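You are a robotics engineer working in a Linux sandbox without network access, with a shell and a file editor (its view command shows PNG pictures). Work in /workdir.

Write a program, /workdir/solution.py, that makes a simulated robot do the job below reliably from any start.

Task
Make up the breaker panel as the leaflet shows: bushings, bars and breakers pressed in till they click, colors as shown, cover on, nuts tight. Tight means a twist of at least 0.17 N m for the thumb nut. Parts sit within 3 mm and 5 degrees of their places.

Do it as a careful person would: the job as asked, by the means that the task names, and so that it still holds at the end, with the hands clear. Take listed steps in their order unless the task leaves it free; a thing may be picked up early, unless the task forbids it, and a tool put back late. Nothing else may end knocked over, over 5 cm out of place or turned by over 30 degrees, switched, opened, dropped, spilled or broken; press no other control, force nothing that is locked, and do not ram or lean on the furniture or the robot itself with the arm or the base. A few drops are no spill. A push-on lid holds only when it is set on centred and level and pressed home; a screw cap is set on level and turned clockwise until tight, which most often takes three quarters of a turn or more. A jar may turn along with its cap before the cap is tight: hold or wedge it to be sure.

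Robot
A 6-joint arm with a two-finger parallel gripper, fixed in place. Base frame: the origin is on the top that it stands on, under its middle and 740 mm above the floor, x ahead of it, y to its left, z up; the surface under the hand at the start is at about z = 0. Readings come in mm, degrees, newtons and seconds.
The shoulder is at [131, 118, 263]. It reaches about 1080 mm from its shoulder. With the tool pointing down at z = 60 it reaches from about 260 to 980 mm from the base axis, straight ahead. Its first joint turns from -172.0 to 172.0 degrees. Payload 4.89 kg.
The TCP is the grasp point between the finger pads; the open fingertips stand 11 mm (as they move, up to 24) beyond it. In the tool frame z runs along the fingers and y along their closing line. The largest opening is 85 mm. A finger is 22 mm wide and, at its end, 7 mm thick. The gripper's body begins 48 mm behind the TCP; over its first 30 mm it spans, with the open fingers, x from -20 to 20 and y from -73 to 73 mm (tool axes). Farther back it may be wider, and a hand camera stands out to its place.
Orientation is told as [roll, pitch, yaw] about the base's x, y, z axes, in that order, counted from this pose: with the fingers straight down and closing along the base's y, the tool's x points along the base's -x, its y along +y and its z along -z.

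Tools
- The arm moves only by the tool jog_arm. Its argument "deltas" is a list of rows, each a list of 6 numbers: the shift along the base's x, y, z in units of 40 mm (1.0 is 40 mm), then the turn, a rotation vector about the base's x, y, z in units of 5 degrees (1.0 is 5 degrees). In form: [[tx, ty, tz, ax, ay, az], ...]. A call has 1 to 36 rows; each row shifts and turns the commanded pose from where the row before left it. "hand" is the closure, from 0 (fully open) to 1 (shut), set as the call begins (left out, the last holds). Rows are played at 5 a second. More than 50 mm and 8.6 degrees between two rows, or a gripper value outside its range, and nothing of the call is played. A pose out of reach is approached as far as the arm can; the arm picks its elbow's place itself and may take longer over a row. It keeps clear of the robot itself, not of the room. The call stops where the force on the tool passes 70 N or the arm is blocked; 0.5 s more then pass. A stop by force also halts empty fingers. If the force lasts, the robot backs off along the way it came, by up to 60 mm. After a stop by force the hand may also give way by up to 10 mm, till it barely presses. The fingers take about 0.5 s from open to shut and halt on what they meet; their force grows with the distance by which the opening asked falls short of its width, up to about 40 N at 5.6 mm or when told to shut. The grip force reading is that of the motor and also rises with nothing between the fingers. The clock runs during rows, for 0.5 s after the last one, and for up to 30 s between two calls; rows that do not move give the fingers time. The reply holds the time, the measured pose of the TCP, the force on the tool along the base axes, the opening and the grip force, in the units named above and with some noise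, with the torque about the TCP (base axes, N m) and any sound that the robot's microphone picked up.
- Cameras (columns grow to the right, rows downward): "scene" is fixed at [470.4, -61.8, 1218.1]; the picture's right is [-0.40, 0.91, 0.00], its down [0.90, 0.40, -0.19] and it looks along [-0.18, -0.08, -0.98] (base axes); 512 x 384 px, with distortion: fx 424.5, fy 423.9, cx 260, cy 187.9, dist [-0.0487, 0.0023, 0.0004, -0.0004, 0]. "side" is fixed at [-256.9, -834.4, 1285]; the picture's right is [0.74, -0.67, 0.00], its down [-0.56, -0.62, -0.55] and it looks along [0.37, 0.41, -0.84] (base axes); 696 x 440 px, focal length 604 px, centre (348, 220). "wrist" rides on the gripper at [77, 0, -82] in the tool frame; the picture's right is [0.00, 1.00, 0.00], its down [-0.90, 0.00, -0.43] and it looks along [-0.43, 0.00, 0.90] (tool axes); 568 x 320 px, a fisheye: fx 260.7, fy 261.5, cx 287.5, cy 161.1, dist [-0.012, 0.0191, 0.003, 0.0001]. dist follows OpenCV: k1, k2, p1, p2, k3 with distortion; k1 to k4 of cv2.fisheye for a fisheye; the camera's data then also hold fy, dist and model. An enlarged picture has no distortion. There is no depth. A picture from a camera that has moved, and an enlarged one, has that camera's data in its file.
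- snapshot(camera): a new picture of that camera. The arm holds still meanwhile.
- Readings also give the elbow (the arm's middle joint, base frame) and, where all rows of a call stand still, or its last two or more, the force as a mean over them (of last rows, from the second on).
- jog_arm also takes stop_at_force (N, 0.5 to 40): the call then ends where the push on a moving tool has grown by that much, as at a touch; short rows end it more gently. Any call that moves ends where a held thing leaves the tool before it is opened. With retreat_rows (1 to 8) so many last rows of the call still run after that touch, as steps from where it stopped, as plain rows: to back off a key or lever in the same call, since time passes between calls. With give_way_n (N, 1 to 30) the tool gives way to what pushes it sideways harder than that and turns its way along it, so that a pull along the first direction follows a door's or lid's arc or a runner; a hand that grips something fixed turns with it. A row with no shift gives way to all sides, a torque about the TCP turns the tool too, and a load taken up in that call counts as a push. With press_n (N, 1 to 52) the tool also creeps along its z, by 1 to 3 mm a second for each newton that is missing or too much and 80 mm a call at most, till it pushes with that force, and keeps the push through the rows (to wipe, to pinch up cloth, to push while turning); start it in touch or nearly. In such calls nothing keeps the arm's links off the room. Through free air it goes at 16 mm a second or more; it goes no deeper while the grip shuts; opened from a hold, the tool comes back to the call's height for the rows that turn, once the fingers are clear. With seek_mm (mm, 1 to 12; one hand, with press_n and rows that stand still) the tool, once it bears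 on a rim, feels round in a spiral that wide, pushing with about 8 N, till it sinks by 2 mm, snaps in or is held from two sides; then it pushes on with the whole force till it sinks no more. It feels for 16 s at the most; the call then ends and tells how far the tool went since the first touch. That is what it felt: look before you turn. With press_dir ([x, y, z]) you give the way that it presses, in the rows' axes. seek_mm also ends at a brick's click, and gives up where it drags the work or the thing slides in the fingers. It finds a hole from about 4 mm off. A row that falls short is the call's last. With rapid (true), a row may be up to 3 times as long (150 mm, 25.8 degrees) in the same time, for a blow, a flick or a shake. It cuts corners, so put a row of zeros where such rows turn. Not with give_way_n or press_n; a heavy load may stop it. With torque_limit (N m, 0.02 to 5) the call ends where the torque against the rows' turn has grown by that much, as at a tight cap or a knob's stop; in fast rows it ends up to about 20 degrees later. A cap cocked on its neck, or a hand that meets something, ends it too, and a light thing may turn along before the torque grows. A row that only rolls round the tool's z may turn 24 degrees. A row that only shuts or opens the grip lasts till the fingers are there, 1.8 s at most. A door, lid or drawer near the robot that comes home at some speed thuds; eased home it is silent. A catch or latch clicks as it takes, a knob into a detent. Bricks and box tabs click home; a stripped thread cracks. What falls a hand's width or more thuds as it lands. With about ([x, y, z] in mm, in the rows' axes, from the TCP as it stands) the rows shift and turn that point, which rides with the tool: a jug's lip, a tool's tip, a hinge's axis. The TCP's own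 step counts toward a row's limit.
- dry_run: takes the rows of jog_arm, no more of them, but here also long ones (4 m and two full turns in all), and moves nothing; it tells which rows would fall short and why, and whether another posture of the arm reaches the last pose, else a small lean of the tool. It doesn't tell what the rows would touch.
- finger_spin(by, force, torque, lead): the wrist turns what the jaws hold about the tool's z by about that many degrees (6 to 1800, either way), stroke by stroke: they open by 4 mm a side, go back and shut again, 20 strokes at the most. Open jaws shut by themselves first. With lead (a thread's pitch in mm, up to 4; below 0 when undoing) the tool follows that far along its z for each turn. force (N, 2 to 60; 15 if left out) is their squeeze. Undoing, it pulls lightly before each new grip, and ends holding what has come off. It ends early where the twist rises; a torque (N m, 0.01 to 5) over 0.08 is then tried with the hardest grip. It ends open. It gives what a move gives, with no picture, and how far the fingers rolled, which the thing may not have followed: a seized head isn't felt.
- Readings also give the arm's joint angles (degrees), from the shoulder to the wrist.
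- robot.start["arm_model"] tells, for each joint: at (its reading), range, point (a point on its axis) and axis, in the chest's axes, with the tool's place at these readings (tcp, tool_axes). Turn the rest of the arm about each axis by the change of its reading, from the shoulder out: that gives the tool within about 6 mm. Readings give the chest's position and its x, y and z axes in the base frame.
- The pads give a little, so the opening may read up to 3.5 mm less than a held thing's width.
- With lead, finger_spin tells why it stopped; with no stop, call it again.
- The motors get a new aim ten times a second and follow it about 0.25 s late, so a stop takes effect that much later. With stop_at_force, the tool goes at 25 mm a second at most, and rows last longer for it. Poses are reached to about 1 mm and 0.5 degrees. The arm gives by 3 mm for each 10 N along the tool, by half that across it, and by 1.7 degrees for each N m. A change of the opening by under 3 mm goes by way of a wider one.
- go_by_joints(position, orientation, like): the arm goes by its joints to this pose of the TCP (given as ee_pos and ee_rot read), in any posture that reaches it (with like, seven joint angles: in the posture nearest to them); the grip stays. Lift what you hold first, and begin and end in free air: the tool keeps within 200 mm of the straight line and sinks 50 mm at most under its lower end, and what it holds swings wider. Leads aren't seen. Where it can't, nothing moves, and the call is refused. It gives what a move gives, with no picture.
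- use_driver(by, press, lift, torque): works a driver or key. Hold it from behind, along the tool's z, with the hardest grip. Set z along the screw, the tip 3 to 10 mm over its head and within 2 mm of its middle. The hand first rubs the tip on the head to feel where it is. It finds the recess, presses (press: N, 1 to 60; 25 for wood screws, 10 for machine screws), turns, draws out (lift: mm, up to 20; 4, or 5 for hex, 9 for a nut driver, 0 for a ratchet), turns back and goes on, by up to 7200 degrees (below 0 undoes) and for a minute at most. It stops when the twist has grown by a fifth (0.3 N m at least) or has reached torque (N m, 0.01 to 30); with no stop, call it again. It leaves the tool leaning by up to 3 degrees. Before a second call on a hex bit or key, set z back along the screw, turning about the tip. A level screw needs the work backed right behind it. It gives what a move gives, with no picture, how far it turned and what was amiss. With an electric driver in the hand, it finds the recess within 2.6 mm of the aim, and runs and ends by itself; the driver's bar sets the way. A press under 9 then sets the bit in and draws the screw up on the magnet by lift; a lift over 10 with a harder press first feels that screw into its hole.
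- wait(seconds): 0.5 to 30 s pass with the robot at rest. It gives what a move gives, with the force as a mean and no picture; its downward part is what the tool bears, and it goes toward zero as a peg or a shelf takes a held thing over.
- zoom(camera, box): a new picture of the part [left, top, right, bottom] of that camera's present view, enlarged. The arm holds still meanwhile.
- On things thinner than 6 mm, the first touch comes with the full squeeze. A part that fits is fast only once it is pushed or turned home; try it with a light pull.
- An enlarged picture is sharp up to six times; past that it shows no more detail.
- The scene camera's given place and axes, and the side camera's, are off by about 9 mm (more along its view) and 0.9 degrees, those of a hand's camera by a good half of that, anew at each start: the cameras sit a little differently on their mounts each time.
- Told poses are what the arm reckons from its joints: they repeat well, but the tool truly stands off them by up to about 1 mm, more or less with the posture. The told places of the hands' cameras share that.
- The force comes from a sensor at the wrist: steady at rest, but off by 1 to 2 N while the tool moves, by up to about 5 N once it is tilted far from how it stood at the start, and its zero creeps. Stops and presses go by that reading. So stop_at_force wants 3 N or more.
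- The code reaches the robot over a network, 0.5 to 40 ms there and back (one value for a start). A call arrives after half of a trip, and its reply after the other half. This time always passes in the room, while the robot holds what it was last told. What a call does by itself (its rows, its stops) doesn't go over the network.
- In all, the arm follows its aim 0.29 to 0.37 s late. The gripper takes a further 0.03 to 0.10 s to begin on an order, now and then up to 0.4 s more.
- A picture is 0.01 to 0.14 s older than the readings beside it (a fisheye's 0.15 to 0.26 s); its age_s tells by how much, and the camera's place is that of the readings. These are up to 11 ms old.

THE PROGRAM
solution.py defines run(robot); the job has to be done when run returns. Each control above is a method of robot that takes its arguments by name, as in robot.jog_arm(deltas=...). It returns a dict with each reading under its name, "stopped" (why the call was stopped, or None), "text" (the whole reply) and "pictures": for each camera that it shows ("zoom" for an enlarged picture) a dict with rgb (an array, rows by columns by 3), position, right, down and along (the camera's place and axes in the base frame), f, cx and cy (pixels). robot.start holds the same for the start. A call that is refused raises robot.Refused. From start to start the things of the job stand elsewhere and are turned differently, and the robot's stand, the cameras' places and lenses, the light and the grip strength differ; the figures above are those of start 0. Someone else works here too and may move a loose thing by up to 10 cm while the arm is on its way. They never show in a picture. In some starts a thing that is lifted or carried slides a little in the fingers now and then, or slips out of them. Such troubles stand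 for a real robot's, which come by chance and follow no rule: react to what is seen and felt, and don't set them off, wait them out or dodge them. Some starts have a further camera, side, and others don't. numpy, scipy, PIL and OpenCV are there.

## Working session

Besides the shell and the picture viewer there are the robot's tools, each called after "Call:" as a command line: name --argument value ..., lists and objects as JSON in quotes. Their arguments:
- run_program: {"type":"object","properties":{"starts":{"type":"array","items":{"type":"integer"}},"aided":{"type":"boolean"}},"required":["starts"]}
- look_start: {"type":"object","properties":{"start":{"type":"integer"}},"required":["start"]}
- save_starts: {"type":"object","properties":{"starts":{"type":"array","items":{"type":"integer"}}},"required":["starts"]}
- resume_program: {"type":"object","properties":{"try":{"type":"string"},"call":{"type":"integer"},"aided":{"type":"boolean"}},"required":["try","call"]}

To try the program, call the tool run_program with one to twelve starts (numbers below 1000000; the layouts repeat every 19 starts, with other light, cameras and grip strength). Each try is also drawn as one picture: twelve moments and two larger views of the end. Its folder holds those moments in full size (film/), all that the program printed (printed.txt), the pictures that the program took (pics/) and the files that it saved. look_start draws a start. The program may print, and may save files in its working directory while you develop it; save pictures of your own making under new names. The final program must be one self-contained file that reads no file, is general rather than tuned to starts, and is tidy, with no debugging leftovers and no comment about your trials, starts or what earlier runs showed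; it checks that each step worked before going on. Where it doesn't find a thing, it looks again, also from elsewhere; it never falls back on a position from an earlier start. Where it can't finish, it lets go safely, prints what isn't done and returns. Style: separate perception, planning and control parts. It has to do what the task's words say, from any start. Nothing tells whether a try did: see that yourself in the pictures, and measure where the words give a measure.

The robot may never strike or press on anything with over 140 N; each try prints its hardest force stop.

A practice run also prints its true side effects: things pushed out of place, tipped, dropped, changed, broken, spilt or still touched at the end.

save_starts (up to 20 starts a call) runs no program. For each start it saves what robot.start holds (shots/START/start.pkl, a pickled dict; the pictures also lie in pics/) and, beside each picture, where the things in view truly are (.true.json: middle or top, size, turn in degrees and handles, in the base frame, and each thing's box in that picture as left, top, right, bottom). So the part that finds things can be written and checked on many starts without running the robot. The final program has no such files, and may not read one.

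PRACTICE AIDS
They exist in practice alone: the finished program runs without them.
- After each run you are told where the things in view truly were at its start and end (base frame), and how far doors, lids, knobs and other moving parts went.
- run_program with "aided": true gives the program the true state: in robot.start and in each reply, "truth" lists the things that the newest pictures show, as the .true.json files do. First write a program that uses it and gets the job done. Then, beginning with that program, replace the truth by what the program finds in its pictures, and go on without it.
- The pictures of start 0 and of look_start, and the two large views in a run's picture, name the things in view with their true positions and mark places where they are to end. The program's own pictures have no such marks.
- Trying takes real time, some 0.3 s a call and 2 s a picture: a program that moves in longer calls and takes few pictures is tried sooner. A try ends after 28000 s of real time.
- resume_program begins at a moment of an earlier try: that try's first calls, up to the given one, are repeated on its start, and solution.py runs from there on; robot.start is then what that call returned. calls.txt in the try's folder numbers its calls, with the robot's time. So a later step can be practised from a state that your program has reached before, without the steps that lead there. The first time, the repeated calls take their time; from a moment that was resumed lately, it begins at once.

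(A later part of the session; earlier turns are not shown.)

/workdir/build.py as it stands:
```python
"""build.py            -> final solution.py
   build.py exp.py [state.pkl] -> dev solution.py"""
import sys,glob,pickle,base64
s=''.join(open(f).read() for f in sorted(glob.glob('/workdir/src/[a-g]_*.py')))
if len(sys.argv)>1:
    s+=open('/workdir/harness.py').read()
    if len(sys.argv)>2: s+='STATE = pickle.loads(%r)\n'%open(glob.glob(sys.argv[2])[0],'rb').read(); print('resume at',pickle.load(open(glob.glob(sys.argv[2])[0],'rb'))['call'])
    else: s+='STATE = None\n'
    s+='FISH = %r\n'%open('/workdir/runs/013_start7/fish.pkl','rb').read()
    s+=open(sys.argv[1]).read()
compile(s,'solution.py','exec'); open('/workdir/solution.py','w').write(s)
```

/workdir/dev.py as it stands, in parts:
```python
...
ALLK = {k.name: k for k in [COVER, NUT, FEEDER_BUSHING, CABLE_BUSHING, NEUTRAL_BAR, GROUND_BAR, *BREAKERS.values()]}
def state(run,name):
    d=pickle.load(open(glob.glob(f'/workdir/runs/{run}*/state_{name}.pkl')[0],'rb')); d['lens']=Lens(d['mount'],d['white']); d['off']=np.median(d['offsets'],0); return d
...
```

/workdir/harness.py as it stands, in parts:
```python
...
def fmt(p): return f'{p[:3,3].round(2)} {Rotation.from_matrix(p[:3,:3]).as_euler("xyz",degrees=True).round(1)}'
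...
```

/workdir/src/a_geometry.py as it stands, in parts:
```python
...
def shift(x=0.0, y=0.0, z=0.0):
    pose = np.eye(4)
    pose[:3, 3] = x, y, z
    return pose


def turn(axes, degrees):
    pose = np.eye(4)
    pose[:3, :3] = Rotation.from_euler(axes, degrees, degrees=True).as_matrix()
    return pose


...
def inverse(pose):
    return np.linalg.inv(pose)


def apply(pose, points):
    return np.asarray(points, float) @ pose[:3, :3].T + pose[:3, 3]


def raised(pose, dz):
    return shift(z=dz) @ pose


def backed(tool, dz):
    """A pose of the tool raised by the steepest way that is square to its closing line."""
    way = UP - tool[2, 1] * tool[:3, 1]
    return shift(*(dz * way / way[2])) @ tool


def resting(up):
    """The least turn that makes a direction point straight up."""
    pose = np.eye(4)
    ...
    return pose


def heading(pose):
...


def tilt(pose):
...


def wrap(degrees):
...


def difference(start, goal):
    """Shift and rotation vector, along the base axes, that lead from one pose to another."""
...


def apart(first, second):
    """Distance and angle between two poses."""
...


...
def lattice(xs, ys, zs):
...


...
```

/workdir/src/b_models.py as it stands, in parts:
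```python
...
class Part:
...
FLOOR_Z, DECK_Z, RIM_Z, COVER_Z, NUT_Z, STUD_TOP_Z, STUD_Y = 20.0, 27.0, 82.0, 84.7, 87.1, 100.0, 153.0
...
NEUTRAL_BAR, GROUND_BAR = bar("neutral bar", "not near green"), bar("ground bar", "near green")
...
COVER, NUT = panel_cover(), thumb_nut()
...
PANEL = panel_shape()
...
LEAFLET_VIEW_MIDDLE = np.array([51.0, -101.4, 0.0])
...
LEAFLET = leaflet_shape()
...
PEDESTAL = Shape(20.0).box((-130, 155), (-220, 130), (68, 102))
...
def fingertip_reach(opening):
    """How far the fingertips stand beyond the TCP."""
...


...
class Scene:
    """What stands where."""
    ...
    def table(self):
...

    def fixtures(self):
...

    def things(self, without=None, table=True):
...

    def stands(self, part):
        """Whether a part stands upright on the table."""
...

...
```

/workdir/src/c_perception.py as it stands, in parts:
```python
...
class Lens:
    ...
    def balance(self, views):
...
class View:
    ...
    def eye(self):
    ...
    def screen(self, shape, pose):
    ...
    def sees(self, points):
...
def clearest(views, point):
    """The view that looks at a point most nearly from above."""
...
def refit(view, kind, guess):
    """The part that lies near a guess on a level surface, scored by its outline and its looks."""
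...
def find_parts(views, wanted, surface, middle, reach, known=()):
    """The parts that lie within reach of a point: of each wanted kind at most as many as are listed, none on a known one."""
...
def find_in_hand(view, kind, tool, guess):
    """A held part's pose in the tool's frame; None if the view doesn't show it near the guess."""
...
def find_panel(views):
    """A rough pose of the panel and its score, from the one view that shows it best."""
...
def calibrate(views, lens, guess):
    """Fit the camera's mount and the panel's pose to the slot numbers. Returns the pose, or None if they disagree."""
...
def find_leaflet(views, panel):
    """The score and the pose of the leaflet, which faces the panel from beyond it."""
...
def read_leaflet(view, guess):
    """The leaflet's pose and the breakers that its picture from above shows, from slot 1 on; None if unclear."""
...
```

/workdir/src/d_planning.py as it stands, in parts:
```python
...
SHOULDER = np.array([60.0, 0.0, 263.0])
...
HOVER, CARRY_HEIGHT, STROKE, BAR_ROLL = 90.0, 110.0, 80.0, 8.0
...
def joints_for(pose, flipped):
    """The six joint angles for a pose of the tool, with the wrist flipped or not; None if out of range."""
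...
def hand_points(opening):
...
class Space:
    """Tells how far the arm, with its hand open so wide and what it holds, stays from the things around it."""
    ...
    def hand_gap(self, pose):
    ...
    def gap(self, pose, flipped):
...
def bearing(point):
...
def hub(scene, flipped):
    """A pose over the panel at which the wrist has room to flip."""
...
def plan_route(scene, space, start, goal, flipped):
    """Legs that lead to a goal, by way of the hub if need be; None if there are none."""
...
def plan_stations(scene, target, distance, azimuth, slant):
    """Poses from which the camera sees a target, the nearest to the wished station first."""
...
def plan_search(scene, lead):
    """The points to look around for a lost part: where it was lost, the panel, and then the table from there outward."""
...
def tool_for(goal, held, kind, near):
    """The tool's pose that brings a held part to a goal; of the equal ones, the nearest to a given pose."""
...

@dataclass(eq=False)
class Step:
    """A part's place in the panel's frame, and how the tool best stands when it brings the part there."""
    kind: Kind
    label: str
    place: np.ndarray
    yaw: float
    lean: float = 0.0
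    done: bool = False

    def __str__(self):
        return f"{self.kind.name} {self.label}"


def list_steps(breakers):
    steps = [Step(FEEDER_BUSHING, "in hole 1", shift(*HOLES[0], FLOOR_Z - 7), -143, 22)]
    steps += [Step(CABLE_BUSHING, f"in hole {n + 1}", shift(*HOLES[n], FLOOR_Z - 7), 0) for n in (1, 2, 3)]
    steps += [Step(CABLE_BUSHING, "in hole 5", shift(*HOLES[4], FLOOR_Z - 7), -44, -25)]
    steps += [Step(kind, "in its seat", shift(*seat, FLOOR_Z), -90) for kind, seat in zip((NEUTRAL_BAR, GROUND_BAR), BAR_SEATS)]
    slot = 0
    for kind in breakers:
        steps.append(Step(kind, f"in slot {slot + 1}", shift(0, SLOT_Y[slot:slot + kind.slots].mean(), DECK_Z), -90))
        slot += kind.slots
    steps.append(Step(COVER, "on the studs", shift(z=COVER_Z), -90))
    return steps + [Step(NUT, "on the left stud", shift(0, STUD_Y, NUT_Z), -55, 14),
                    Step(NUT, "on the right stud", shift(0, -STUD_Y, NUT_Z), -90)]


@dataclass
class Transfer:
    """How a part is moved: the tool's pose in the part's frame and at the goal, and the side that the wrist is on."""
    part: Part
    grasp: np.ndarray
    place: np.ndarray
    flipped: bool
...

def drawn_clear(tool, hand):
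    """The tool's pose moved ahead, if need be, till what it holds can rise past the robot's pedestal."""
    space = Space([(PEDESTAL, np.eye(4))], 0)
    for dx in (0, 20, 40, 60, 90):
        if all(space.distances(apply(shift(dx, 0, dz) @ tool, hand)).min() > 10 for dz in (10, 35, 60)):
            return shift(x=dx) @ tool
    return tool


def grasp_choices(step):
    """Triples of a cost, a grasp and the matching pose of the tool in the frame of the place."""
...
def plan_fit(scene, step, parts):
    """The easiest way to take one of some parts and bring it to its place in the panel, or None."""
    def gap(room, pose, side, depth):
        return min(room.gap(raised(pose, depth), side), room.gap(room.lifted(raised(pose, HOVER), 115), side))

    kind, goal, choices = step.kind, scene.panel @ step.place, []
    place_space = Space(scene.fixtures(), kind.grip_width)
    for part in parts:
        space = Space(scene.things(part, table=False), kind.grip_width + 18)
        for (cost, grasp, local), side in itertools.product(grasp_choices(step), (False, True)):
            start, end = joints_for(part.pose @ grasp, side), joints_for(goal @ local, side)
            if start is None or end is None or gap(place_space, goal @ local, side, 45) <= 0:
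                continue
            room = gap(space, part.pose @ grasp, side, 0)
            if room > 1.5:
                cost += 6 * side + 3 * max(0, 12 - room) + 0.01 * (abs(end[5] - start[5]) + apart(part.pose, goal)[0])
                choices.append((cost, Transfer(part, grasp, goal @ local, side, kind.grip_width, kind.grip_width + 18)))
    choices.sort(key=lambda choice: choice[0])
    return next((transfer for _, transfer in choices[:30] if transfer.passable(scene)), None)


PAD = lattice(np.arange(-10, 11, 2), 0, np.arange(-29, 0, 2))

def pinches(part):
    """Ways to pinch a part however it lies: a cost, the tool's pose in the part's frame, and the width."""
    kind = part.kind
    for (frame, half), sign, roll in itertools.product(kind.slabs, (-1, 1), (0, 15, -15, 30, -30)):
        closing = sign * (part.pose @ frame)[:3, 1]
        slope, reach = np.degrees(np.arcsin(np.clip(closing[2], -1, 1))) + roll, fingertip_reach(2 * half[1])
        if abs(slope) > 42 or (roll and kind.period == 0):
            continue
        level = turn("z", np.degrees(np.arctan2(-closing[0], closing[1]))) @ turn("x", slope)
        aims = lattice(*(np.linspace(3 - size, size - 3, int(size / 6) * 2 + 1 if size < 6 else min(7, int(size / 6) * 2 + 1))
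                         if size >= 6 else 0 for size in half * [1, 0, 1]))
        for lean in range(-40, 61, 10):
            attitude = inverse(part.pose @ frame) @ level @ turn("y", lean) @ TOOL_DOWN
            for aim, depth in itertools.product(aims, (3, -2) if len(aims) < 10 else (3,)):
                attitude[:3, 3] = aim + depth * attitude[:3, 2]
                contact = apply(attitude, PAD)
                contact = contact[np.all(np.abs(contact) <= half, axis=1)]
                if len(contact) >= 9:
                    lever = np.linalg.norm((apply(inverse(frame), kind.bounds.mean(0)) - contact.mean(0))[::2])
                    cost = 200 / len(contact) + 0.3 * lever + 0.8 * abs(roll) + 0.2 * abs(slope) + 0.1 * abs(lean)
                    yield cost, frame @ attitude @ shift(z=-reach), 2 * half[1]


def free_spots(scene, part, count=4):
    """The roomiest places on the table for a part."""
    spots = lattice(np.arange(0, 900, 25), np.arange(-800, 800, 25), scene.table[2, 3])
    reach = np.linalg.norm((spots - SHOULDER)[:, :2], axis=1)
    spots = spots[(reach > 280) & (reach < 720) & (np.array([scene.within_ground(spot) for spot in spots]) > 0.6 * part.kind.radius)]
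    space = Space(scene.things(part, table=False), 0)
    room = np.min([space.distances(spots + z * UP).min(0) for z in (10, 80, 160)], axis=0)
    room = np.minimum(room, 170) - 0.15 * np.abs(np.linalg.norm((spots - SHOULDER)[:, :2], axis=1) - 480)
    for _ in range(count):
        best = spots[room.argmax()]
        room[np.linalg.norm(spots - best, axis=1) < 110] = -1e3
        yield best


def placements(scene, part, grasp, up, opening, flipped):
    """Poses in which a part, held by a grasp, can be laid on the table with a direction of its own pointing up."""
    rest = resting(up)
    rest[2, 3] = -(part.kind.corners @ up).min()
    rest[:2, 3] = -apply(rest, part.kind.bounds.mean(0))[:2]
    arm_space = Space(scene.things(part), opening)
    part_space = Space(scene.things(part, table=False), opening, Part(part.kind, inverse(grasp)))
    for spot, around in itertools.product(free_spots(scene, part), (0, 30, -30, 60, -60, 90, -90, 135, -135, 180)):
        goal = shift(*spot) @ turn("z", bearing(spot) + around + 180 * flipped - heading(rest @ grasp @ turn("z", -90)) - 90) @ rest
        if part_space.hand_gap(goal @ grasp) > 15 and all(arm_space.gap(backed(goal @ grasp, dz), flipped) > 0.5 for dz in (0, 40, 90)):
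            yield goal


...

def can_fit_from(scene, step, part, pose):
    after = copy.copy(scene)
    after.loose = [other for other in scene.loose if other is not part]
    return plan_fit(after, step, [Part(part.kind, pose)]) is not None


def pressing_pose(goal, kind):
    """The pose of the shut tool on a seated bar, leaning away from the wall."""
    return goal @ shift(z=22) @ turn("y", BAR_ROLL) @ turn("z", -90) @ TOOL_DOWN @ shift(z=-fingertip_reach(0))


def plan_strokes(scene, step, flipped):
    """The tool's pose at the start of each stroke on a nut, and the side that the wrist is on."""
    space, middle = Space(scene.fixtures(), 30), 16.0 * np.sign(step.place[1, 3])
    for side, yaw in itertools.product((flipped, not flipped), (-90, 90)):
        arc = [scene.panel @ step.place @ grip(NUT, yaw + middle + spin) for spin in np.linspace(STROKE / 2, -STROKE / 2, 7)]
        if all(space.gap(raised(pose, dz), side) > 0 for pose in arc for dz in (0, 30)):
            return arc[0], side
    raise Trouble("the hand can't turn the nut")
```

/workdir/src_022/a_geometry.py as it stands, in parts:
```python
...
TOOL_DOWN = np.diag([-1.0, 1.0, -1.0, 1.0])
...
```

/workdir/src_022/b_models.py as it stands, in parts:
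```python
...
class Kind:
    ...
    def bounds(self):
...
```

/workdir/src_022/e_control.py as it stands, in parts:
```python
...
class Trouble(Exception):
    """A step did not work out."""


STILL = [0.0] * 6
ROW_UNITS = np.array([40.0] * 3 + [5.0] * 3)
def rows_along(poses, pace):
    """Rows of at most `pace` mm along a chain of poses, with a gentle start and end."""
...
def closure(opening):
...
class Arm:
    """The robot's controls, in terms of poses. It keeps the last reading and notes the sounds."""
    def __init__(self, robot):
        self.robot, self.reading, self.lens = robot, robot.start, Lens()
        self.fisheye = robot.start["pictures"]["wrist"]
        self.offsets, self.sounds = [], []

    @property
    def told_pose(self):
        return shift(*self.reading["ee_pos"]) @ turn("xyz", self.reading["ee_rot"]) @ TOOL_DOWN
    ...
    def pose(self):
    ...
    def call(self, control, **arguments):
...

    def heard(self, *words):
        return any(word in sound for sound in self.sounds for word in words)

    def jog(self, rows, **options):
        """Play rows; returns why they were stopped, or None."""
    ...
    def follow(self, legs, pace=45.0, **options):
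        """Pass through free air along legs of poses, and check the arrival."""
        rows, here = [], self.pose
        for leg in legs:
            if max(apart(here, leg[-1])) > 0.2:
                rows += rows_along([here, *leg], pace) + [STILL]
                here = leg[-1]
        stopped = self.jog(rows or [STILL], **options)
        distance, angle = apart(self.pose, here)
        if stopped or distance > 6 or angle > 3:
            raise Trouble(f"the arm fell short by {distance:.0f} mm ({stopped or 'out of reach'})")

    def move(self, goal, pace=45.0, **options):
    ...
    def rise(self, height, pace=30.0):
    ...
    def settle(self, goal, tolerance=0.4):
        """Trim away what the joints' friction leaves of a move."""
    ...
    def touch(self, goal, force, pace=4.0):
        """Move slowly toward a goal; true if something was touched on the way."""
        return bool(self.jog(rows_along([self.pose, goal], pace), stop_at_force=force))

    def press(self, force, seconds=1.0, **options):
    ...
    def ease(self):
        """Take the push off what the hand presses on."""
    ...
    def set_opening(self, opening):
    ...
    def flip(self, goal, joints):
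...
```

```bash
cd /workdir; python - <<'E'
p='src/d_planning.py'; s=open(p).read()
a=s.index('@dataclass\nclass Transfer'); b=s.index('def drawn_clear')
s=s[:a]+'''@dataclass
class Pinch:
    """A way to hold a part: the tool's pose in the part's frame as it closes and once the pads have squared the part."""
    grasp: np.ndarray
    hold: np.ndarray
    width: float
    opening: float


@dataclass
class Transfer:
    """How a part is moved: the pinch, the tool's pose at the goal and the side that the wrist is on."""
    part: Part
    pinch: Pinch
    place: np.ndarray
    flipped: bool

    @property
    def tool(self):
        return self.part.pose @ self.pinch.grasp

    def hover(self, scene):
        return Space(scene.fixtures(), self.pinch.opening).lifted(raised(backed(self.tool, 40), HOVER - 40), 95)

    def passable(self, scene):
        """Whether there are routes to the part, with it to the goal, and back from there."""
        empty = Space(scene.things(self.part), self.pinch.opening)
        loaded = Space(scene.things(self.part), self.pinch.width, Part(self.part.kind, inverse(self.pinch.hold)))
        start, over = drawn_clear(backed(self.tool, 30), loaded.hand), loaded.lifted(self.place, CARRY_HEIGHT)
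        trips = [(loaded, start, over), (empty, hub(scene, self.flipped), self.hover(scene)), (empty, over, hub(scene, self.flipped))]
        return all(plan_route(scene, *trip, self.flipped) for trip in trips)


'''+s[b:]
s=s.replace("for dz in (10, 35, 60)):","for dz in (20, 45, 70)):")
s=s.replace("Transfer(part, grasp, goal @ local, side, kind.grip_width, kind.grip_width + 18)","Transfer(part, Pinch(grasp, grasp, kind.grip_width, kind.grip_width + 18), goal @ local, side)")
a=s.index('def pinches(part)'); b=s.index('def free_spots')
s=s[:a]+'''def yaw_of(closing):
    return float(np.degrees(np.arctan2(-closing[0], closing[1])))


def pinches(part):
    """Ways to pinch a part however it lies, with their costs."""
    kind = part.kind
    for (frame, half), sign, roll in itertools.product(kind.slabs, (-1, 1), (0, 15, -15, 30, -30)):
        closing, width = sign * (part.pose @ frame)[:3, 1], 2 * half[1]
        slope = np.degrees(np.arcsin(np.clip(closing[2], -1, 1)))
        if abs(slope + roll) > 42 or (roll and kind.period == 0):
            continue
        aims = lattice(*(np.linspace(3 - size, size - 3, min(7, int(size / 8) * 2 + 3)) if size > 5 else 0 for size in half * [1, 0, 1]))
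        back, centre = shift(z=-fingertip_reach(width)), apply(inverse(frame), kind.bounds.mean(0))
        for lean in range(-40, 61, 10):
            grasp, hold = (inverse(part.pose @ frame) @ turn("z", yaw_of(closing)) @ turn("x", angle) @ turn("y", lean) @ TOOL_DOWN
                           for angle in (slope + roll, slope))
            for aim, depth in itertools.product(aims, (3,) if len(aims) > 10 else (3, -1)):
                grasp[:3, 3], hold[:3, 3] = aim + depth * grasp[:3, 2], aim + depth * hold[:3, 2]
                contact = apply(hold, PAD)
                contact = contact[np.all(np.abs(contact) <= half, axis=1)]
                if len(contact) >= 9:
                    lever = np.linalg.norm((centre - contact.mean(0))[::2])
                    cost = 400 / len(contact) + 0.3 * lever + 0.8 * abs(roll) + 0.2 * abs(slope + roll) + 0.1 * abs(lean)
                    yield cost, Pinch(frame @ grasp @ back, frame @ hold @ back, width, min(85, width + 14 + 0.3 * abs(roll)))


'''+s[b:]
a=s.index('def placements'); b=s.index('def can_fit_from')
s=s[:a]+'''def placements(scene, part, pinch, up, flipped):
    """Poses in which a pinched part can be laid on the table with a direction of its own pointing up."""
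    rest = resting(up)
    rest[2, 3] = -(part.kind.corners @ up).min()
    rest[:2, 3] = -apply(rest, part.kind.bounds.mean(0))[:2]
    arm_space = Space(scene.things(part), pinch.opening)
    part_space = Space(scene.things(part, table=False), pinch.opening, Part(part.kind, inverse(pinch.hold)))
    for spot, around in itertools.product(free_spots(scene, part), (0, 30, -30, 60, -60, 90, -90, 135, -135, 180)):
        goal = shift(*spot) @ turn("z", bearing(spot) + around + 180 * flipped - yaw_of((rest @ pinch.hold)[:3, 1])) @ rest
        tool = goal @ pinch.hold
        if part_space.hand_gap(tool) > 15 and all(arm_space.gap(backed(tool, dz), flipped) > 0.5 for dz in (0, 40, 90)):
            yield goal


def plan_relocation(scene, part, step):
    """A way to put a part on a free spot of the table: upright and fit to be taken for its step, or else a turn nearer to that."""
    kind, options = part.kind, []
    ranks, ups = (np.array(column) for column in zip(*kind.rests))
    floors = (kind.corners @ ups.T).min(0)
    for cost, pinch in pinches(part):
        heights = (apply(pinch.hold, hand_points(round(pinch.width))) @ ups.T).min(0) - floors
        leans = np.degrees(np.arccos(np.clip(-ups @ pinch.hold[:3, 2], -1, 1)))
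        costs = 100 * ranks + 0.1 * leans + 60 * np.abs(ups @ pinch.hold[:3, 1]) + 1e3 * ((heights < 1.5) | (leans > 62))
        if costs.min() < 1e3:
            options.append((cost + costs.min(), pinch, ups[costs.argmin()]))
    space, tried = functools.lru_cache()(lambda opening: Space(scene.things(), opening)), 0
    for _, pinch, up in sorted(options, key=lambda option: option[0]):
        tool, around = part.pose @ pinch.grasp, space(round(pinch.opening))
        way = [backed(tool, dz) for dz in (0, 12, 25, 40)] + [raised(backed(tool, 40), dz) for dz in (25, 60)]
        if not all(around.hand_gap(pose) > 1.5 for pose in way):
            continue
        for side in (side for side in (False, True) if all(around.gap(pose, side) > 0 for pose in way[::5])):
            tried += 1
            for goal in itertools.islice(placements(scene, part, pinch, up, side), 12):
                transfer = Transfer(part, pinch, goal @ pinch.hold, side)
                if transfer.passable(scene) and (up[2] < 1 or can_fit_from(scene, step, part, goal)):
                    return transfer
        if tried > 40:
            break
    return None


'''+s[b:]
s=s.replace("def pressing_pose(goal, kind):","def pressing_pose(goal):")
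open(p,'w').write(s)

p='src/e_control.py'; s=open(p).read()
s=s.replace('''        self.offsets, self.sounds = [], []
''','''        self.offsets, self.sounds = [], []
        self.load = None        # the part in the fingers, with its pose in the tool's frame
        self.load_width = 0.0
''')
s=s.replace('''    def heard(self''','''    def holds_load(self):
        return self.load is not None and self.opening > max(3.0, self.load_width - 4.0)

    def check_load(self):
        if self.load and not self.holds_load():
            raise Trouble(f"the {self.load.kind.name} slipped out of the fingers")

    def heard(self''')
s=s.replace('''        stopped = self.jog(rows or [STILL], **options)
''','''        stopped = self.jog(rows or [STILL], **options)
        self.check_load()
''')
s=s.replace('''        return bool(self.jog(rows_along([self.pose, goal], pace), stop_at_force=force))
''','''        stopped = self.jog(rows_along([self.pose, goal], pace), stop_at_force=force)
        self.check_load()
        return bool(stopped)
''')
open(p,'w').write(s)
E
cat > src/f_job.py <<'E'


# ======================================================================================
# The job
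# ======================================================================================

SURVEY_STATIONS = [(340, -75), (590, -80), (590, -56), (340, -33), (590, -32), (590, -8), (590, 16), (360, 35)]
CALIBRATION_STATIONS = [(-70, 250, -90, 25), (70, 250, -90, 25), (70, 260, 0, 0), (-70, 260, 0, 15),
                        (-40, 270, 70, 25), (-20, 370, -45, 0)]
SEARCH_STATIONS = [(0, 3), (-70, 28), (70, 28), (0, -20)]
SEARCH_REACH, MOVES_PER_STEP = 150.0, 14


class Rover:
    """Takes the hand and its camera about the scene, and picks things up and puts them down."""

    def __init__(self, arm, scene):
        self.arm, self.scene = arm, scene

    def space(self, opening=0.0):
        return Space(self.scene.things(), max(self.arm.opening, opening), self.arm.load)

    def travel(self, goal, flipped=False, opening=None):
        arm, scene = self.arm, self.scene
        if flipped != arm.flipped:
            self.travel(hub(scene, arm.flipped), arm.flipped)
            arm.flip(hub(scene, flipped), joints_for(hub(scene, flipped), flipped))
        legs = plan_route(scene, self.space(opening or 0), arm.pose, goal, flipped)
        if legs is None:
            raise Trouble("no clear way for the arm")
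        arm.follow(legs, 32.0 if arm.load else 45.0, **({} if opening is None else {"hand": closure(opening)}))

    def picture(self, target, radius):
        view = self.arm.picture(target, radius)
        view.screen(PEDESTAL, np.eye(4))
        return view

    def look(self, target, radius, distance, azimuth, slant):
        """A view of a point from the wished station, or from the nearest one that the arm can get to."""
        start = hub(self.scene, False) if self.arm.flipped else self.arm.pose
        for station in itertools.islice(plan_stations(self.scene, target, distance, azimuth, slant), 10):
            if plan_route(self.scene, self.space(85), start, station, False):
                self.travel(station, False, 85)
                return self.picture(target, radius)
        raise Trouble("no station to look from")

    def lower(self, tool):
        """Come down to a pose, minding what is in the way."""
        arm = self.arm
        over = backed(tool, min(40, arm.pose[2, 3] - tool[2, 3]))
        arm.move(raised(over, arm.pose[2, 3] - over[2, 3]))
        if any(arm.touch(pose, 7) for pose in ([over] if abs(tool[2, 1]) > 0.05 else []) + [tool]):
            raise Trouble("the hand met something on its way down")
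        arm.settle(tool)

    def grasp(self, transfer):
        """Close the fingers on a part from over it."""
        arm, part, pinch = self.arm, transfer.part, transfer.pinch
        self.lower(transfer.tool)
        arm.set_opening(0)
        if part.kind.family == "bar" and pinch.width == part.kind.grip_width and self.scene.stands(part) and arm.opening > 6:
            arm.set_opening(pinch.width + 3.5)
            arm.touch(raised(transfer.tool, -6), 4, pace=1.5)
            arm.set_opening(0)
        if not max(4, pinch.width - 4.5) < arm.opening < pinch.opening - 6:
            raise Trouble(f"the fingers missed the {part.kind.name}")
        held = inverse(arm.pose) @ transfer.tool @ inverse(pinch.hold)
        held[1, 3] -= apply(held, pinch.hold[:3, 3])[1]
        self.scene.loose.remove(part)
        arm.load, arm.load_width = Part(part.kind, held), min(arm.opening, pinch.width)

    def carry(self, tool):
        """Lift the load clear and bring it over a pose of the tool."""
        arm, space = self.arm, self.space()
        lifted = backed(arm.pose, 30)
        clear = drawn_clear(lifted, space.hand)
        if arm.touch(lifted, 30):
            raise Trouble(f"the {arm.load.kind.name} is caught on something")
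        if apart(lifted, clear)[0] > 1:
            arm.move(clear, 15)
        self.travel(space.lifted(tool, CARRY_HEIGHT), arm.flipped)

    def let_go(self, opening):
        arm = self.arm
        arm.ease()
        arm.load = None
        arm.set_opening(opening)
        way = [backed(arm.pose, 30)] if abs(arm.pose[2, 1]) > 0.05 else []
        if any(arm.touch(pose, 12) for pose in way) or arm.touch(self.space().lifted(raised(arm.pose, 20), 105), 12):
            raise Trouble("the hand caught on something on its way up")

    def set_down(self, tool):
        """Put the load on the table, feeling for it."""
        arm = self.arm
        self.carry(tool)
        arm.settle(raised(tool, arm.pose[2, 3] - tool[2, 3]))
        lowest = self.scene.table[2, 3] + 0.5 - apply(tool, hand_points(round(arm.opening)))[:, 2].min()
        if not arm.touch(raised(tool, 14), 6):
            arm.touch(raised(tool, max(lowest, -25)), 4, pace=1.2)
        self.let_go(arm.opening + 14)


class Scout:
    """Finds out what stands where."""

    def __init__(self, rover):
        self.rover, self.scene, self.lens = rover, rover.scene, rover.arm.lens

    def survey(self, round_):
        stations = [(radius + 35 * round_, azimuth + 9 * round_ * (-1) ** round_) for radius, azimuth in SURVEY_STATIONS]
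        return [self.rover.look(apply(shift(*SHOULDER[:2]) @ turn("z", azimuth), [radius, 0, 0]), 260, 520, azimuth, 3)
                for radius, azimuth in stations]

    def find_fixtures(self):
        """Find the panel and the leaflet roughly; returns the views of the table."""
        for round_ in range(3):
            views = self.survey(round_)
            self.lens.balance(views)
            panel_score, panel = find_panel(views)
            leaflet_score, leaflet = find_leaflet(views, panel)
            if panel_score > 0.6 and leaflet_score > 0.25:
                self.scene.panel, self.scene.leaflet = panel, leaflet
                return views
        raise Trouble("the panel or the leaflet can't be found")

    def calibrate_on_panel(self):
        scene, views = self.scene, []
        for round_ in range(3):
            views += [self.rover.look(apply(scene.panel, [-10, y, DECK_Z]), 130, distance + 20 * round_,
                                      heading(scene.panel) + azimuth + 12 * round_, slant)
                      for y, distance, azimuth, slant in CALIBRATION_STATIONS]
            panel = calibrate(views, self.lens, scene.panel)
            if panel is not None:
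                scene.panel = panel
                return
            self.lens.mount = np.eye(4)
        raise Trouble("the views of the panel don't agree")

    def read_order(self, views):
        """The breakers that the leaflet shows, from slot 1 on."""
        scene = self.scene
        score, leaflet = find_leaflet(views, scene.panel)
        scene.leaflet = leaflet if score > 0.25 else scene.leaflet
        for distance, around, slant in ((280, 0, 35), (320, 20, 42), (320, -20, 28), (380, 0, 45)):
            view = self.rover.look(apply(scene.leaflet, LEAFLET_VIEW_MIDDLE), 85, distance, heading(scene.leaflet) + around, slant)
            reading = read_leaflet(view, scene.leaflet)
            if reading is not None:
                scene.leaflet, order = reading
                return order
        raise Trouble("the leaflet can't be read")

    def take_stock(self, views, wanted):
        scene = self.scene
        for view in views:
            view.screen(PANEL, scene.panel)
            view.screen(LEAFLET, scene.leaflet)
        scene.loose = find_parts(views, wanted, scene.table, scene.panel[:3, 3], 620)
        corners = [apply(part.pose, part.kind.corners) for part in scene.loose] + [apply(scene.panel, PANEL.corners())]
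        scene.ground = cv2.convexHull(np.vstack(corners)[:, :2].astype(np.float32))

    def inspect(self, part):
        """Look at a standing part from where the hand is, and make sure that it lies about where it was thought to."""
        view = self.rover.picture(part.middle, part.kind.radius + 30)
        seen = refit(view, part.kind, part.pose)
        if seen.score < 0.6:
            seen = max([seen] + find_parts([view], [part.kind], self.scene.table, part.middle, 25), key=lambda one: one.score)
        if seen.score < 0.45:
            self.scene.loose.remove(part)
            raise Trouble(f"the {part.kind.name} is no longer where it was")
        spin = wrap(heading(seen.pose) - heading(part.pose))
        spin = (spin + part.kind.period / 2) % part.kind.period - part.kind.period / 2 if part.kind.period else 0
        before, part.pose = part.pose, shift(*seen.pose[:3, 3]) @ turn("z", heading(part.pose) + spin)
        if apart(before, part.pose)[0] > 12 or abs(spin) > 10:
            raise Trouble(f"the {part.kind.name} has been moved")

    def look_in_hand(self, guess):
        """The load's pose in the tool's frame, as the camera sees it."""
        arm, kind = self.rover.arm, self.rover.arm.load.kind
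        middle = apply(arm.pose @ guess, [kind.grip_offset, 0, kind.bounds[1, 2] / 2])
        view = arm.picture(middle, min(kind.radius, 100 if kind is COVER else 60) + 18)
        arm.check_load()
        seen = find_in_hand(view, kind, arm.pose, guess)
        if seen is None:
            raise Trouble(f"the {kind.name} sits askew in the fingers")
        return seen

    def search_around(self, middle, wanted):
        """Check the parts near a point, and look there for the wanted ones that are not accounted for."""
        scene = self.scene
        views = [self.rover.look(middle, SEARCH_REACH + 40, 340, bearing(middle) + around, slant) for around, slant in SEARCH_STATIONS]
        for view in views:
            view.screen(PANEL, scene.panel)
            view.screen(LEAFLET, scene.leaflet)
        for part in [part for part in scene.loose if np.hypot(*(part.middle - middle)[:2]) < SEARCH_REACH]:
            view = clearest(views, part.middle)
            seen = refit(view, part.kind, part.pose) if scene.stands(part) else None
            if seen is None or (seen.score < 0.45 and view.sees(apply(part.pose, part.kind.corners)).mean() > 0.7):
                scene.loose.remove(part)
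        scene.loose += find_parts(views[:1], missing(scene, wanted), scene.table, middle, SEARCH_REACH, scene.loose)

    def account_for(self, wanted, lead):
        """Search till every wanted part is known."""
        for middle in plan_search(self.scene, lead):
            if not missing(self.scene, wanted):
                return
            try:
                self.search_around(middle, wanted)
            except Trouble as trouble:
                print(f"searching: {trouble}")
        if missing(self.scene, wanted):
            raise Defeat(f"the {missing(self.scene, wanted)[0].name} can't be found")


def missing(scene, wanted):
    return list((Counter(wanted) - Counter(part.kind for part in scene.loose)).elements())


class Fitter:
    """Puts the held part into its place, each family in its own way. `tool` is the pose that has it seated."""

    def __init__(self, rover):
        self.rover, self.arm, self.scene = rover, rover.arm, rover.scene

    def height_over(self, tool):
        return self.arm.pose[2, 3] - tool[2, 3]

    def click_in(self, tool):
        """Press what is under the hand home, and make sure that it clicks."""
        arm = self.arm
        arm.touch(raised(tool, -5), 12, pace=2.5)
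        for seek in (2.5, 4.0):
            if not arm.heard("snap"):
                arm.press(18, **({"seek_mm": seek} if self.height_over(tool) > 2.5 else {}))
                arm.check_load()
        if not arm.heard("snap"):
            raise Trouble("it didn't click")

    def fit_bushing(self, step, tool):
        self.rover.lower(raised(tool, 11))
        self.click_in(tool)
        self.rover.let_go(step.kind.grip_width + 7)

    def fit_bar(self, step, tool):
        """The wall keeps the holding hand from going all the way down: it leans, lets the bar drop in and then presses on it."""
        arm, goal = self.arm, self.scene.panel @ step.place
        tool = goal @ turn("y", BAR_ROLL) @ inverse(goal) @ tool
        self.rover.lower(raised(tool, 12))
        arm.touch(raised(tool, 5), 4, pace=1.5)
        arm.load = None
        arm.set_opening(step.kind.grip_width + 4.5)
        tool[:3, 3] = apply(goal, [0, 0, 22]) - fingertip_reach(0) * tool[:3, 2]
        arm.move(backed(tool, 14), 10)
        arm.set_opening(0)
        if not arm.heard("snap"):
            self.click_in(tool)
        self.rover.let_go(7)

    def fit_breaker(self, step, tool):
        """It comes down a little aside, to clear its neighbour."""
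        self.rover.lower(raised(shift(*self.scene.panel[:3, 1] * -2) @ tool, 24))
        self.arm.move(raised(tool, 22), 3)
        self.arm.settle(raised(tool, 22))
        self.click_in(tool)
        self.rover.let_go(step.kind.grip_width + 10)

    def slip_over_studs(self, tool, slack, force):
        """Lower what is held till it is within some slack of its place, feeling round for the studs if it stops short."""
        self.rover.lower(raised(tool, 21))
        self.arm.touch(raised(tool, -3), force, pace=2.0)
        for seek in (3.0, 6.0):
            if self.height_over(tool) > slack:
                self.arm.press(force, seek_mm=seek)
                self.arm.check_load()
        if self.height_over(tool) > slack:
            raise Trouble("it doesn't go onto the stud")

    def fit_cover(self, step, tool):
        self.slip_over_studs(tool, 3.5, 13)
        self.rover.let_go(step.kind.grip_width + 7)

    def fit_nut(self, step, tool):
        self.slip_over_studs(tool, 8.5, 5)
        self.rover.let_go(step.kind.grip_width + 7)
        self.tighten(step)

    def nut_height(self, seat):
        height = nut_height(self.arm.picture(apply(seat, [0, 0, 10]), 28), seat)
        if height is None:
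            raise Trouble("the nut isn't on its stud")
        return height

    def tighten(self, step):
        """Run a nut down in light strokes that keep clear of the toggles, and then twist it tight."""
        arm, seat = self.arm, self.scene.panel @ step.place
        start, flipped = plan_strokes(self.scene, step, arm.flipped)
        self.rover.travel(raised(start, 30), flipped, 30)
        self.rover.lower(start)
        for _ in range(4):
            height = self.nut_height(seat)
            if height < 0.6:
                break
            for _ in range(int(360 * (height - 0.2) / STROKE)):
                arm.jog([STILL] * 2 + [[0, 0, 0, 0, 0, -STROKE / 20]] * 4, hand=closure(NUT.grip_width - 2))
                back = difference(arm.pose, start) / ROW_UNITS * [0.2, 0.2, 0.2, 0, 0, 0.25]
                arm.jog([STILL] * 2 + [back.tolist()] * 4, hand=closure(29.5))
        for torque in [0.27] * 6 + [0.22] * 3:
            arm.move(start)
            arm.call("finger_spin", by=STROKE - 5, lead=1.0, torque=torque)
            if "rose to the torque" in arm.reading["text"]:
                break
        else:
            raise Trouble("the nut doesn't get tight")
        arm.move(start)
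        if self.nut_height(seat) > 1.5:
            raise Trouble("the nut is tight but not down on the cover")
        arm.rise(30)


class Job:
    """The steps in their order, each tried again from what is seen if it goes wrong."""

    def __init__(self, robot):
        self.arm, self.scene, self.steps = Arm(robot), Scene(), []
        self.rover = Rover(self.arm, self.scene)
        self.scout, self.fitter = Scout(self.rover), Fitter(self.rover)
        self.lead = None        # where a part was last known to be

    @property
    def wanted(self):
        return [step.kind for step in self.steps if not step.done]

    def prepare(self):
        self.arm.move(raised(self.arm.pose, max(0, 400 - self.arm.pose[2, 3])))
        views = self.scout.find_fixtures()
        self.scout.calibrate_on_panel()
        self.steps = list_steps(self.scout.read_order(views))
        self.scout.take_stock(views, self.wanted)
        self.lead = apply(self.scene.panel, [0, -300, 0])

    def pick(self, transfer):
        self.lead = transfer.part.middle
        self.rover.travel(transfer.hover(self.scene), transfer.flipped, transfer.pinch.opening)
        if self.scene.stands(transfer.part):
            self.scout.inspect(transfer.part)
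        try:
            self.rover.grasp(transfer)
        except Trouble:
            self.scene.loose.remove(transfer.part)
            raise

    def fit(self, step, transfer):
        """Take a part, bring it to its place and fit it, allowing for what it slides in the fingers on the way."""
        arm, goal = self.arm, self.scene.panel @ step.place
        self.pick(transfer)
        held = arm.load.pose
        first = self.scout.look_in_hand(held)
        if np.any(np.greater(apart(held, first), (5.5, 6))):
            held = first
        self.rover.carry(tool_for(goal, held, step.kind, transfer.place))
        second = self.scout.look_in_hand(first)
        if np.any(np.greater(apart(first, second), (1.0, 1.5))):
            held = second @ inverse(first) @ held
        arm.load.pose = held
        arm.sounds.clear()
        getattr(self.fitter, "fit_" + step.kind.family)(step, tool_for(goal, held, step.kind, transfer.place))
        self.scene.fitted.append(Part(step.kind, goal))
        step.done = True

    def relocate(self, parts, step):
        for part in parts:
            transfer = plan_relocation(self.scene, part, step)
            if transfer:
                self.pick(transfer)
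                self.rover.set_down(transfer.place)
                self.lead = apply(transfer.place @ inverse(transfer.pinch.hold), part.kind.bounds.mean(0))
                return
        raise Defeat(f"the {parts[0].kind.name} can't be got hold of")

    def advance(self, step):
        """Make one move toward a step: right a part that has tumbled, or fit one, or lay it where it can be taken."""
        scene = self.scene
        self.scout.account_for(self.wanted, self.lead)
        tumbled = [part for part in scene.loose if not scene.stands(part)]
        if tumbled:
            return self.relocate(tumbled, next(one for one in self.steps if one.kind is tumbled[0].kind and not one.done))
        parts = [part for part in scene.loose if part.kind is step.kind]
        transfer = plan_fit(scene, step, parts)
        return self.fit(step, transfer) if transfer else self.relocate(parts, step)

    def free_hand(self):
        """After trouble: put down what is still held, and get the hand up into the clear."""
        arm = self.arm
        self.lead = apply(arm.pose, [0, 0, 20])
        if arm.holds_load():
            transfer = plan_return(self.scene, arm.load, arm.pose, arm.opening, arm.flipped)
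            if transfer is not None:
                self.rover.set_down(transfer)
                self.lead = apply(transfer, [0, 0, 20])
                return
        self.rover.let_go(min(85, arm.opening + 6))

    def complete(self, step):
        for _ in range(MOVES_PER_STEP):
            try:
                self.advance(step)
            except Trouble as trouble:
                print(f"{step}: {trouble}")
                self.recover()
            if step.done:
                return
        raise Defeat(f"the {step} doesn't work out")

    def recover(self):
        for _ in range(3):
            try:
                return self.free_hand()
            except Trouble as trouble:
                print(f"freeing the hand: {trouble}")
        return None


def run(robot):
    job = Job(robot)
    try:
        job.prepare()
        for step in job.steps:
            job.complete(step)
    except (Trouble, Defeat) as trouble:
        print(f"stopped: {trouble}")
    undone = [str(step) for step in job.steps if not step.done]
    print("The panel is made up." if job.steps and not undone else "Not done: " + ("; ".join(undone) or "everything"))
    job.recover()
E
python - <<'E'
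p='/workdir/src/e_control.py'; s=open(p).read()
s=s.replace('''    """A step did not work out."""
''','''    """A move did not work out; it may be tried again."""


class Defeat(Exception):
    """The job can't be finished."""
''')
open(p,'w').write(s)
p='/workdir/src/d_planning.py'; s=open(p).read()
s=s.replace('''def can_fit_from(''','''def plan_return(scene, load, tool, opening, flipped):
    """A pose of the tool at which its load stands on a free spot the way up that it is held; None if there is none."""
    hold, up = inverse(load.pose), max((up for _, up in load.kind.rests), key=lambda up: up @ (tool @ load.pose)[2, :3])
    loaded = Space(scene.things(), opening, load)
    for goal in placements(scene, load, Pinch(hold, hold, opening, min(85, opening + 14)), up, flipped):
        if plan_route(scene, loaded, backed(tool, 30), loaded.lifted(goal @ hold, CARRY_HEIGHT), flipped):
            return goal @ hold
    return None


def can_fit_from(''')
a=s.index('def pressing_pose'); b=s.index('def plan_strokes'); s=s[:a]+s[b:]
open(p,'w').write(s)
E
python build.py; cat > t7.py <<'E'
from dev import *
def mk(run,name):
    d=state(run+'/../'+run,name); sc=Scene(); sc.panel,sc.leaflet=d['panel'],d['leaflet']; steps=list_steps([ALLK[n] for n in d['order']])
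    sc.loose=[Part(ALLK[n],p,s) for n,p,s in d['loose']]; sc.fitted=[Part(ALLK[n],p,s) for n,p,s in d['fitted']]
    r=state(run+'/../'+run,'ready'); sc.ground=cv2.convexHull(np.vstack([apply(p,ALLK[n].corners) for n,p,s in r['loose']]+[apply(sc.panel,PANEL.corners())])[:,:2].astype('f4'))
    return sc,steps,d
if __name__=='__main__':
  for s in (0,2,3,4,5,6,8,10,12):
    sc,steps,d=mk(f'022_start{s}','ready'); o=[]; t=time.time()
    for st in steps:
        parts=[p for p in sc.loose if p.kind is st.kind]
        T=plan_fit(sc,st,parts)
        if T is None:
            o.append('X' if parts else '?')
            if parts: sc.loose.remove(parts[0])
        else: o.append('f' if T.flipped else '.'); sc.loose.remove(T.part)
        sc.fitted.append(Part(st.kind,sc.panel@st.place))
    print(s,''.join(o),round(time.time()-t,1))
E
python t7.py
```

```text
0 f....f............. 9.8
2 f....f............. 9.1
3 f....f.f........... 8.7
4 f....f.f..........X 8.8
5 f....f.f......?.... 9.5
6 f....f.f........... 9.1
8 f....f............. 9.4
10 f....f........?...X 8.8
12 f....f............. 9.1
```

```bash
cd /workdir; cat > t.py <<'E'
from t7 import *
for s in (4,10):
    sc,steps,d=mk(f'022_start{s}','ready'); nuts=[p for p in sc.loose if p.kind is NUT]; print(s,[(fmt(p.pose),round(p.score,2)) for p in nuts],fmt(sc.leaflet))
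    sc.loose=nuts; sc.fitted=[Part(st.kind,sc.panel@st.place) for st in steps[:-2]]
    for p in nuts:
      for st in steps[-2:]:
        T=plan_fit(sc,st,[p]); print(T is not None,end=' ')
        if T is None:
            sp=Space(sc.things(p,table=False),40); print([round(sp.gap(p.pose@g,False)) for _,g,_ in grasp_choices(st)])
            t=time.time(); R=plan_relocation(sc,p,st); print(R and fmt(R.place@inverse(R.pinch.hold)),R and tilt(R.tool@TOOL_DOWN),time.time()-t)
# tumbled cases
sc,steps,d=mk('022_start8','s4')
for name,ups in (('blue breaker',[(0,1,0),(1,0,0),(0,0,-1)]),('red breaker',[(0,1,0)]),('neutral bar',[(1,0,0),(0,0,-1)]),('cable bushing',[(1,0,0),(0,0,-1)]),('thumb nut',[(1,0,0),(0,0,-1)])):
    k=ALLK[name]; st=[x for x in steps if x.kind is k][0]
    for up in ups:
        old=([p for p in sc.loose if p.kind is k] or [p for p in sc.loose if p.kind is NEUTRAL_BAR])[0]; s2=copy.copy(sc); s2.loose=[p for p in sc.loose if p is not old]
        up=np.array(up,float); P=shift(*old.pose[:3,3])@shift(z=-(k.corners@up).min())@turn('z',40)@resting(up+1e-6); part=Part(k,P); o=[]
        for i in range(4):
            s2.loose.append(part); t=time.time(); R=plan_relocation(s2,part,st); s2.loose.remove(part)
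            if R is None: o.append(('none',round(time.time()-t,1))); break
            part=Part(k,R.place@inverse(R.pinch.hold)); o.append((part.pose[2,:3].round(1).tolist(),'w',float(round(R.pinch.width)),'lean',round(tilt(R.tool@TOOL_DOWN)),round(tilt(R.place@TOOL_DOWN)),R.flipped,part.pose[:2,3].round().tolist(),round(time.time()-t,1)))
            if tilt(part.pose)<1: break
        print(name,up,o)
E
python t.py
```

```text
4 [('[597.99  95.85   0.59] 0.00', 0.84), ('[528.72 136.1    0.59] 0.00', 0.83)] [ 474.85 -156.75    0.92] 0.98
False [-6, 9, 0, 0, 0, 0, 2, 14, 10, 0, 0, 0, -1, -13, -24, -35, -45, -50, -50, -50, -47, -44, -36, -22]
[350.   375.    -2.91] 148.28 9.999999999999975 63.48759174346924
False [-10, -10, -10, -10, -10, -10, -10, -10, -10, -10, -10, -10, -1, -10, -10, -10, -10, -10, -10, -10, -10, -10, -10, -10]
[350.   375.    -2.91] 148.28 9.999999999999975 60.80270218849182
True True 10 [('[571.37  86.37   1.31] 0.00', 0.9), ('[510.58 224.97   1.31] 0.00', 0.76)] [ 487.6  -162.89    1.39] -2.23
True False [0, 0, 1, 0, 0, 0, 0, 0, 0, 0, 0, 0, -1, 0, 1, 0, 0, 0, 0, 0, 0, 0, 0, 0]
[375.   350.    -2.19] 168.01 9.999999999999975 1.283797025680542
True True blue breaker [0. 1. 0.] [([0.0, 0.0, 1.0], 'w', 75.0, 'lean', 30, 60, False, [425.0, 325.0], 2.8)]
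blue breaker [1. 0. 0.] [([-0.0, -0.0, 1.0], 'w', 24.0, 'lean', 30, 60, False, [425.0, 325.0], 2.9)]
blue breaker [ 0.  0. -1.] [([1.0, -0.0, 0.0], 'w', 24.0, 'lean', 40, 50, False, [432.0, 289.0], 2.8), ([-0.0, 0.0, 1.0], 'w', 24.0, 'lean', 30, 60, False, [425.0, 325.0], 2.3)]
red breaker [0. 1. 0.] [([0.0, 0.0, 1.0], 'w', 75.0, 'lean', 30, 60, False, [425.0, 325.0], 3.2)]
neutral bar [1. 0. 0.] [([-0.0, -1.0, 0.0], 'w', 22.0, 'lean', 40, 50, False, [166.0, -445.0], 0.6), ([-0.0, -0.0, 1.0], 'w', 9.0, 'lean', 30, 60, False, [175.0, -450.0], 1.7)]
neutral bar [ 0.  0. -1.] [([-0.0, -1.0, 0.0], 'w', 16.0, 'lean', 30, 60, False, [170.0, -459.0], 0.9), ([-0.0, -0.0, 1.0], 'w', 9.0, 'lean', 30, 60, False, [175.0, -450.0], 1.6)]
cable bushing [1. 0. 0.] [([0.0, 0.0, 1.0], 'w', 26.0, 'lean', 60, 30, True, [450.0, 325.0], 2.2)]
cable bushing [ 0.  0. -1.] [([0.7, -0.7, -0.0], 'w', 26.0, 'lean', 30, 60, False, [458.0, 332.0], 1.7), ([0.0, -0.0, 1.0], 'w', 26.0, 'lean', 40, 50, False, [450.0, 325.0], 1.2)]
thumb nut [1. 0. 0.] [([1.0, 0.0, 0.0], 'w', 15.0, 'lean', 0, 0, False, [444.0, 332.0], 0.5), ([1.0, 0.0, 0.0], 'w', 15.0, 'lean', 0, 0, False, [444.0, 332.0], 0.4), ([1.0, 0.0, 0.0], 'w', 15.0, 'lean', 0, 0, False, [444.0, 332.0], 0.4), ([1.0, 0.0, 0.0], 'w', 15.0, 'lean', 0, 0, False, [444.0, 332.0], 0.4)]
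thumb nut [ 0.  0. -1.] [('none', 0.6)]
```

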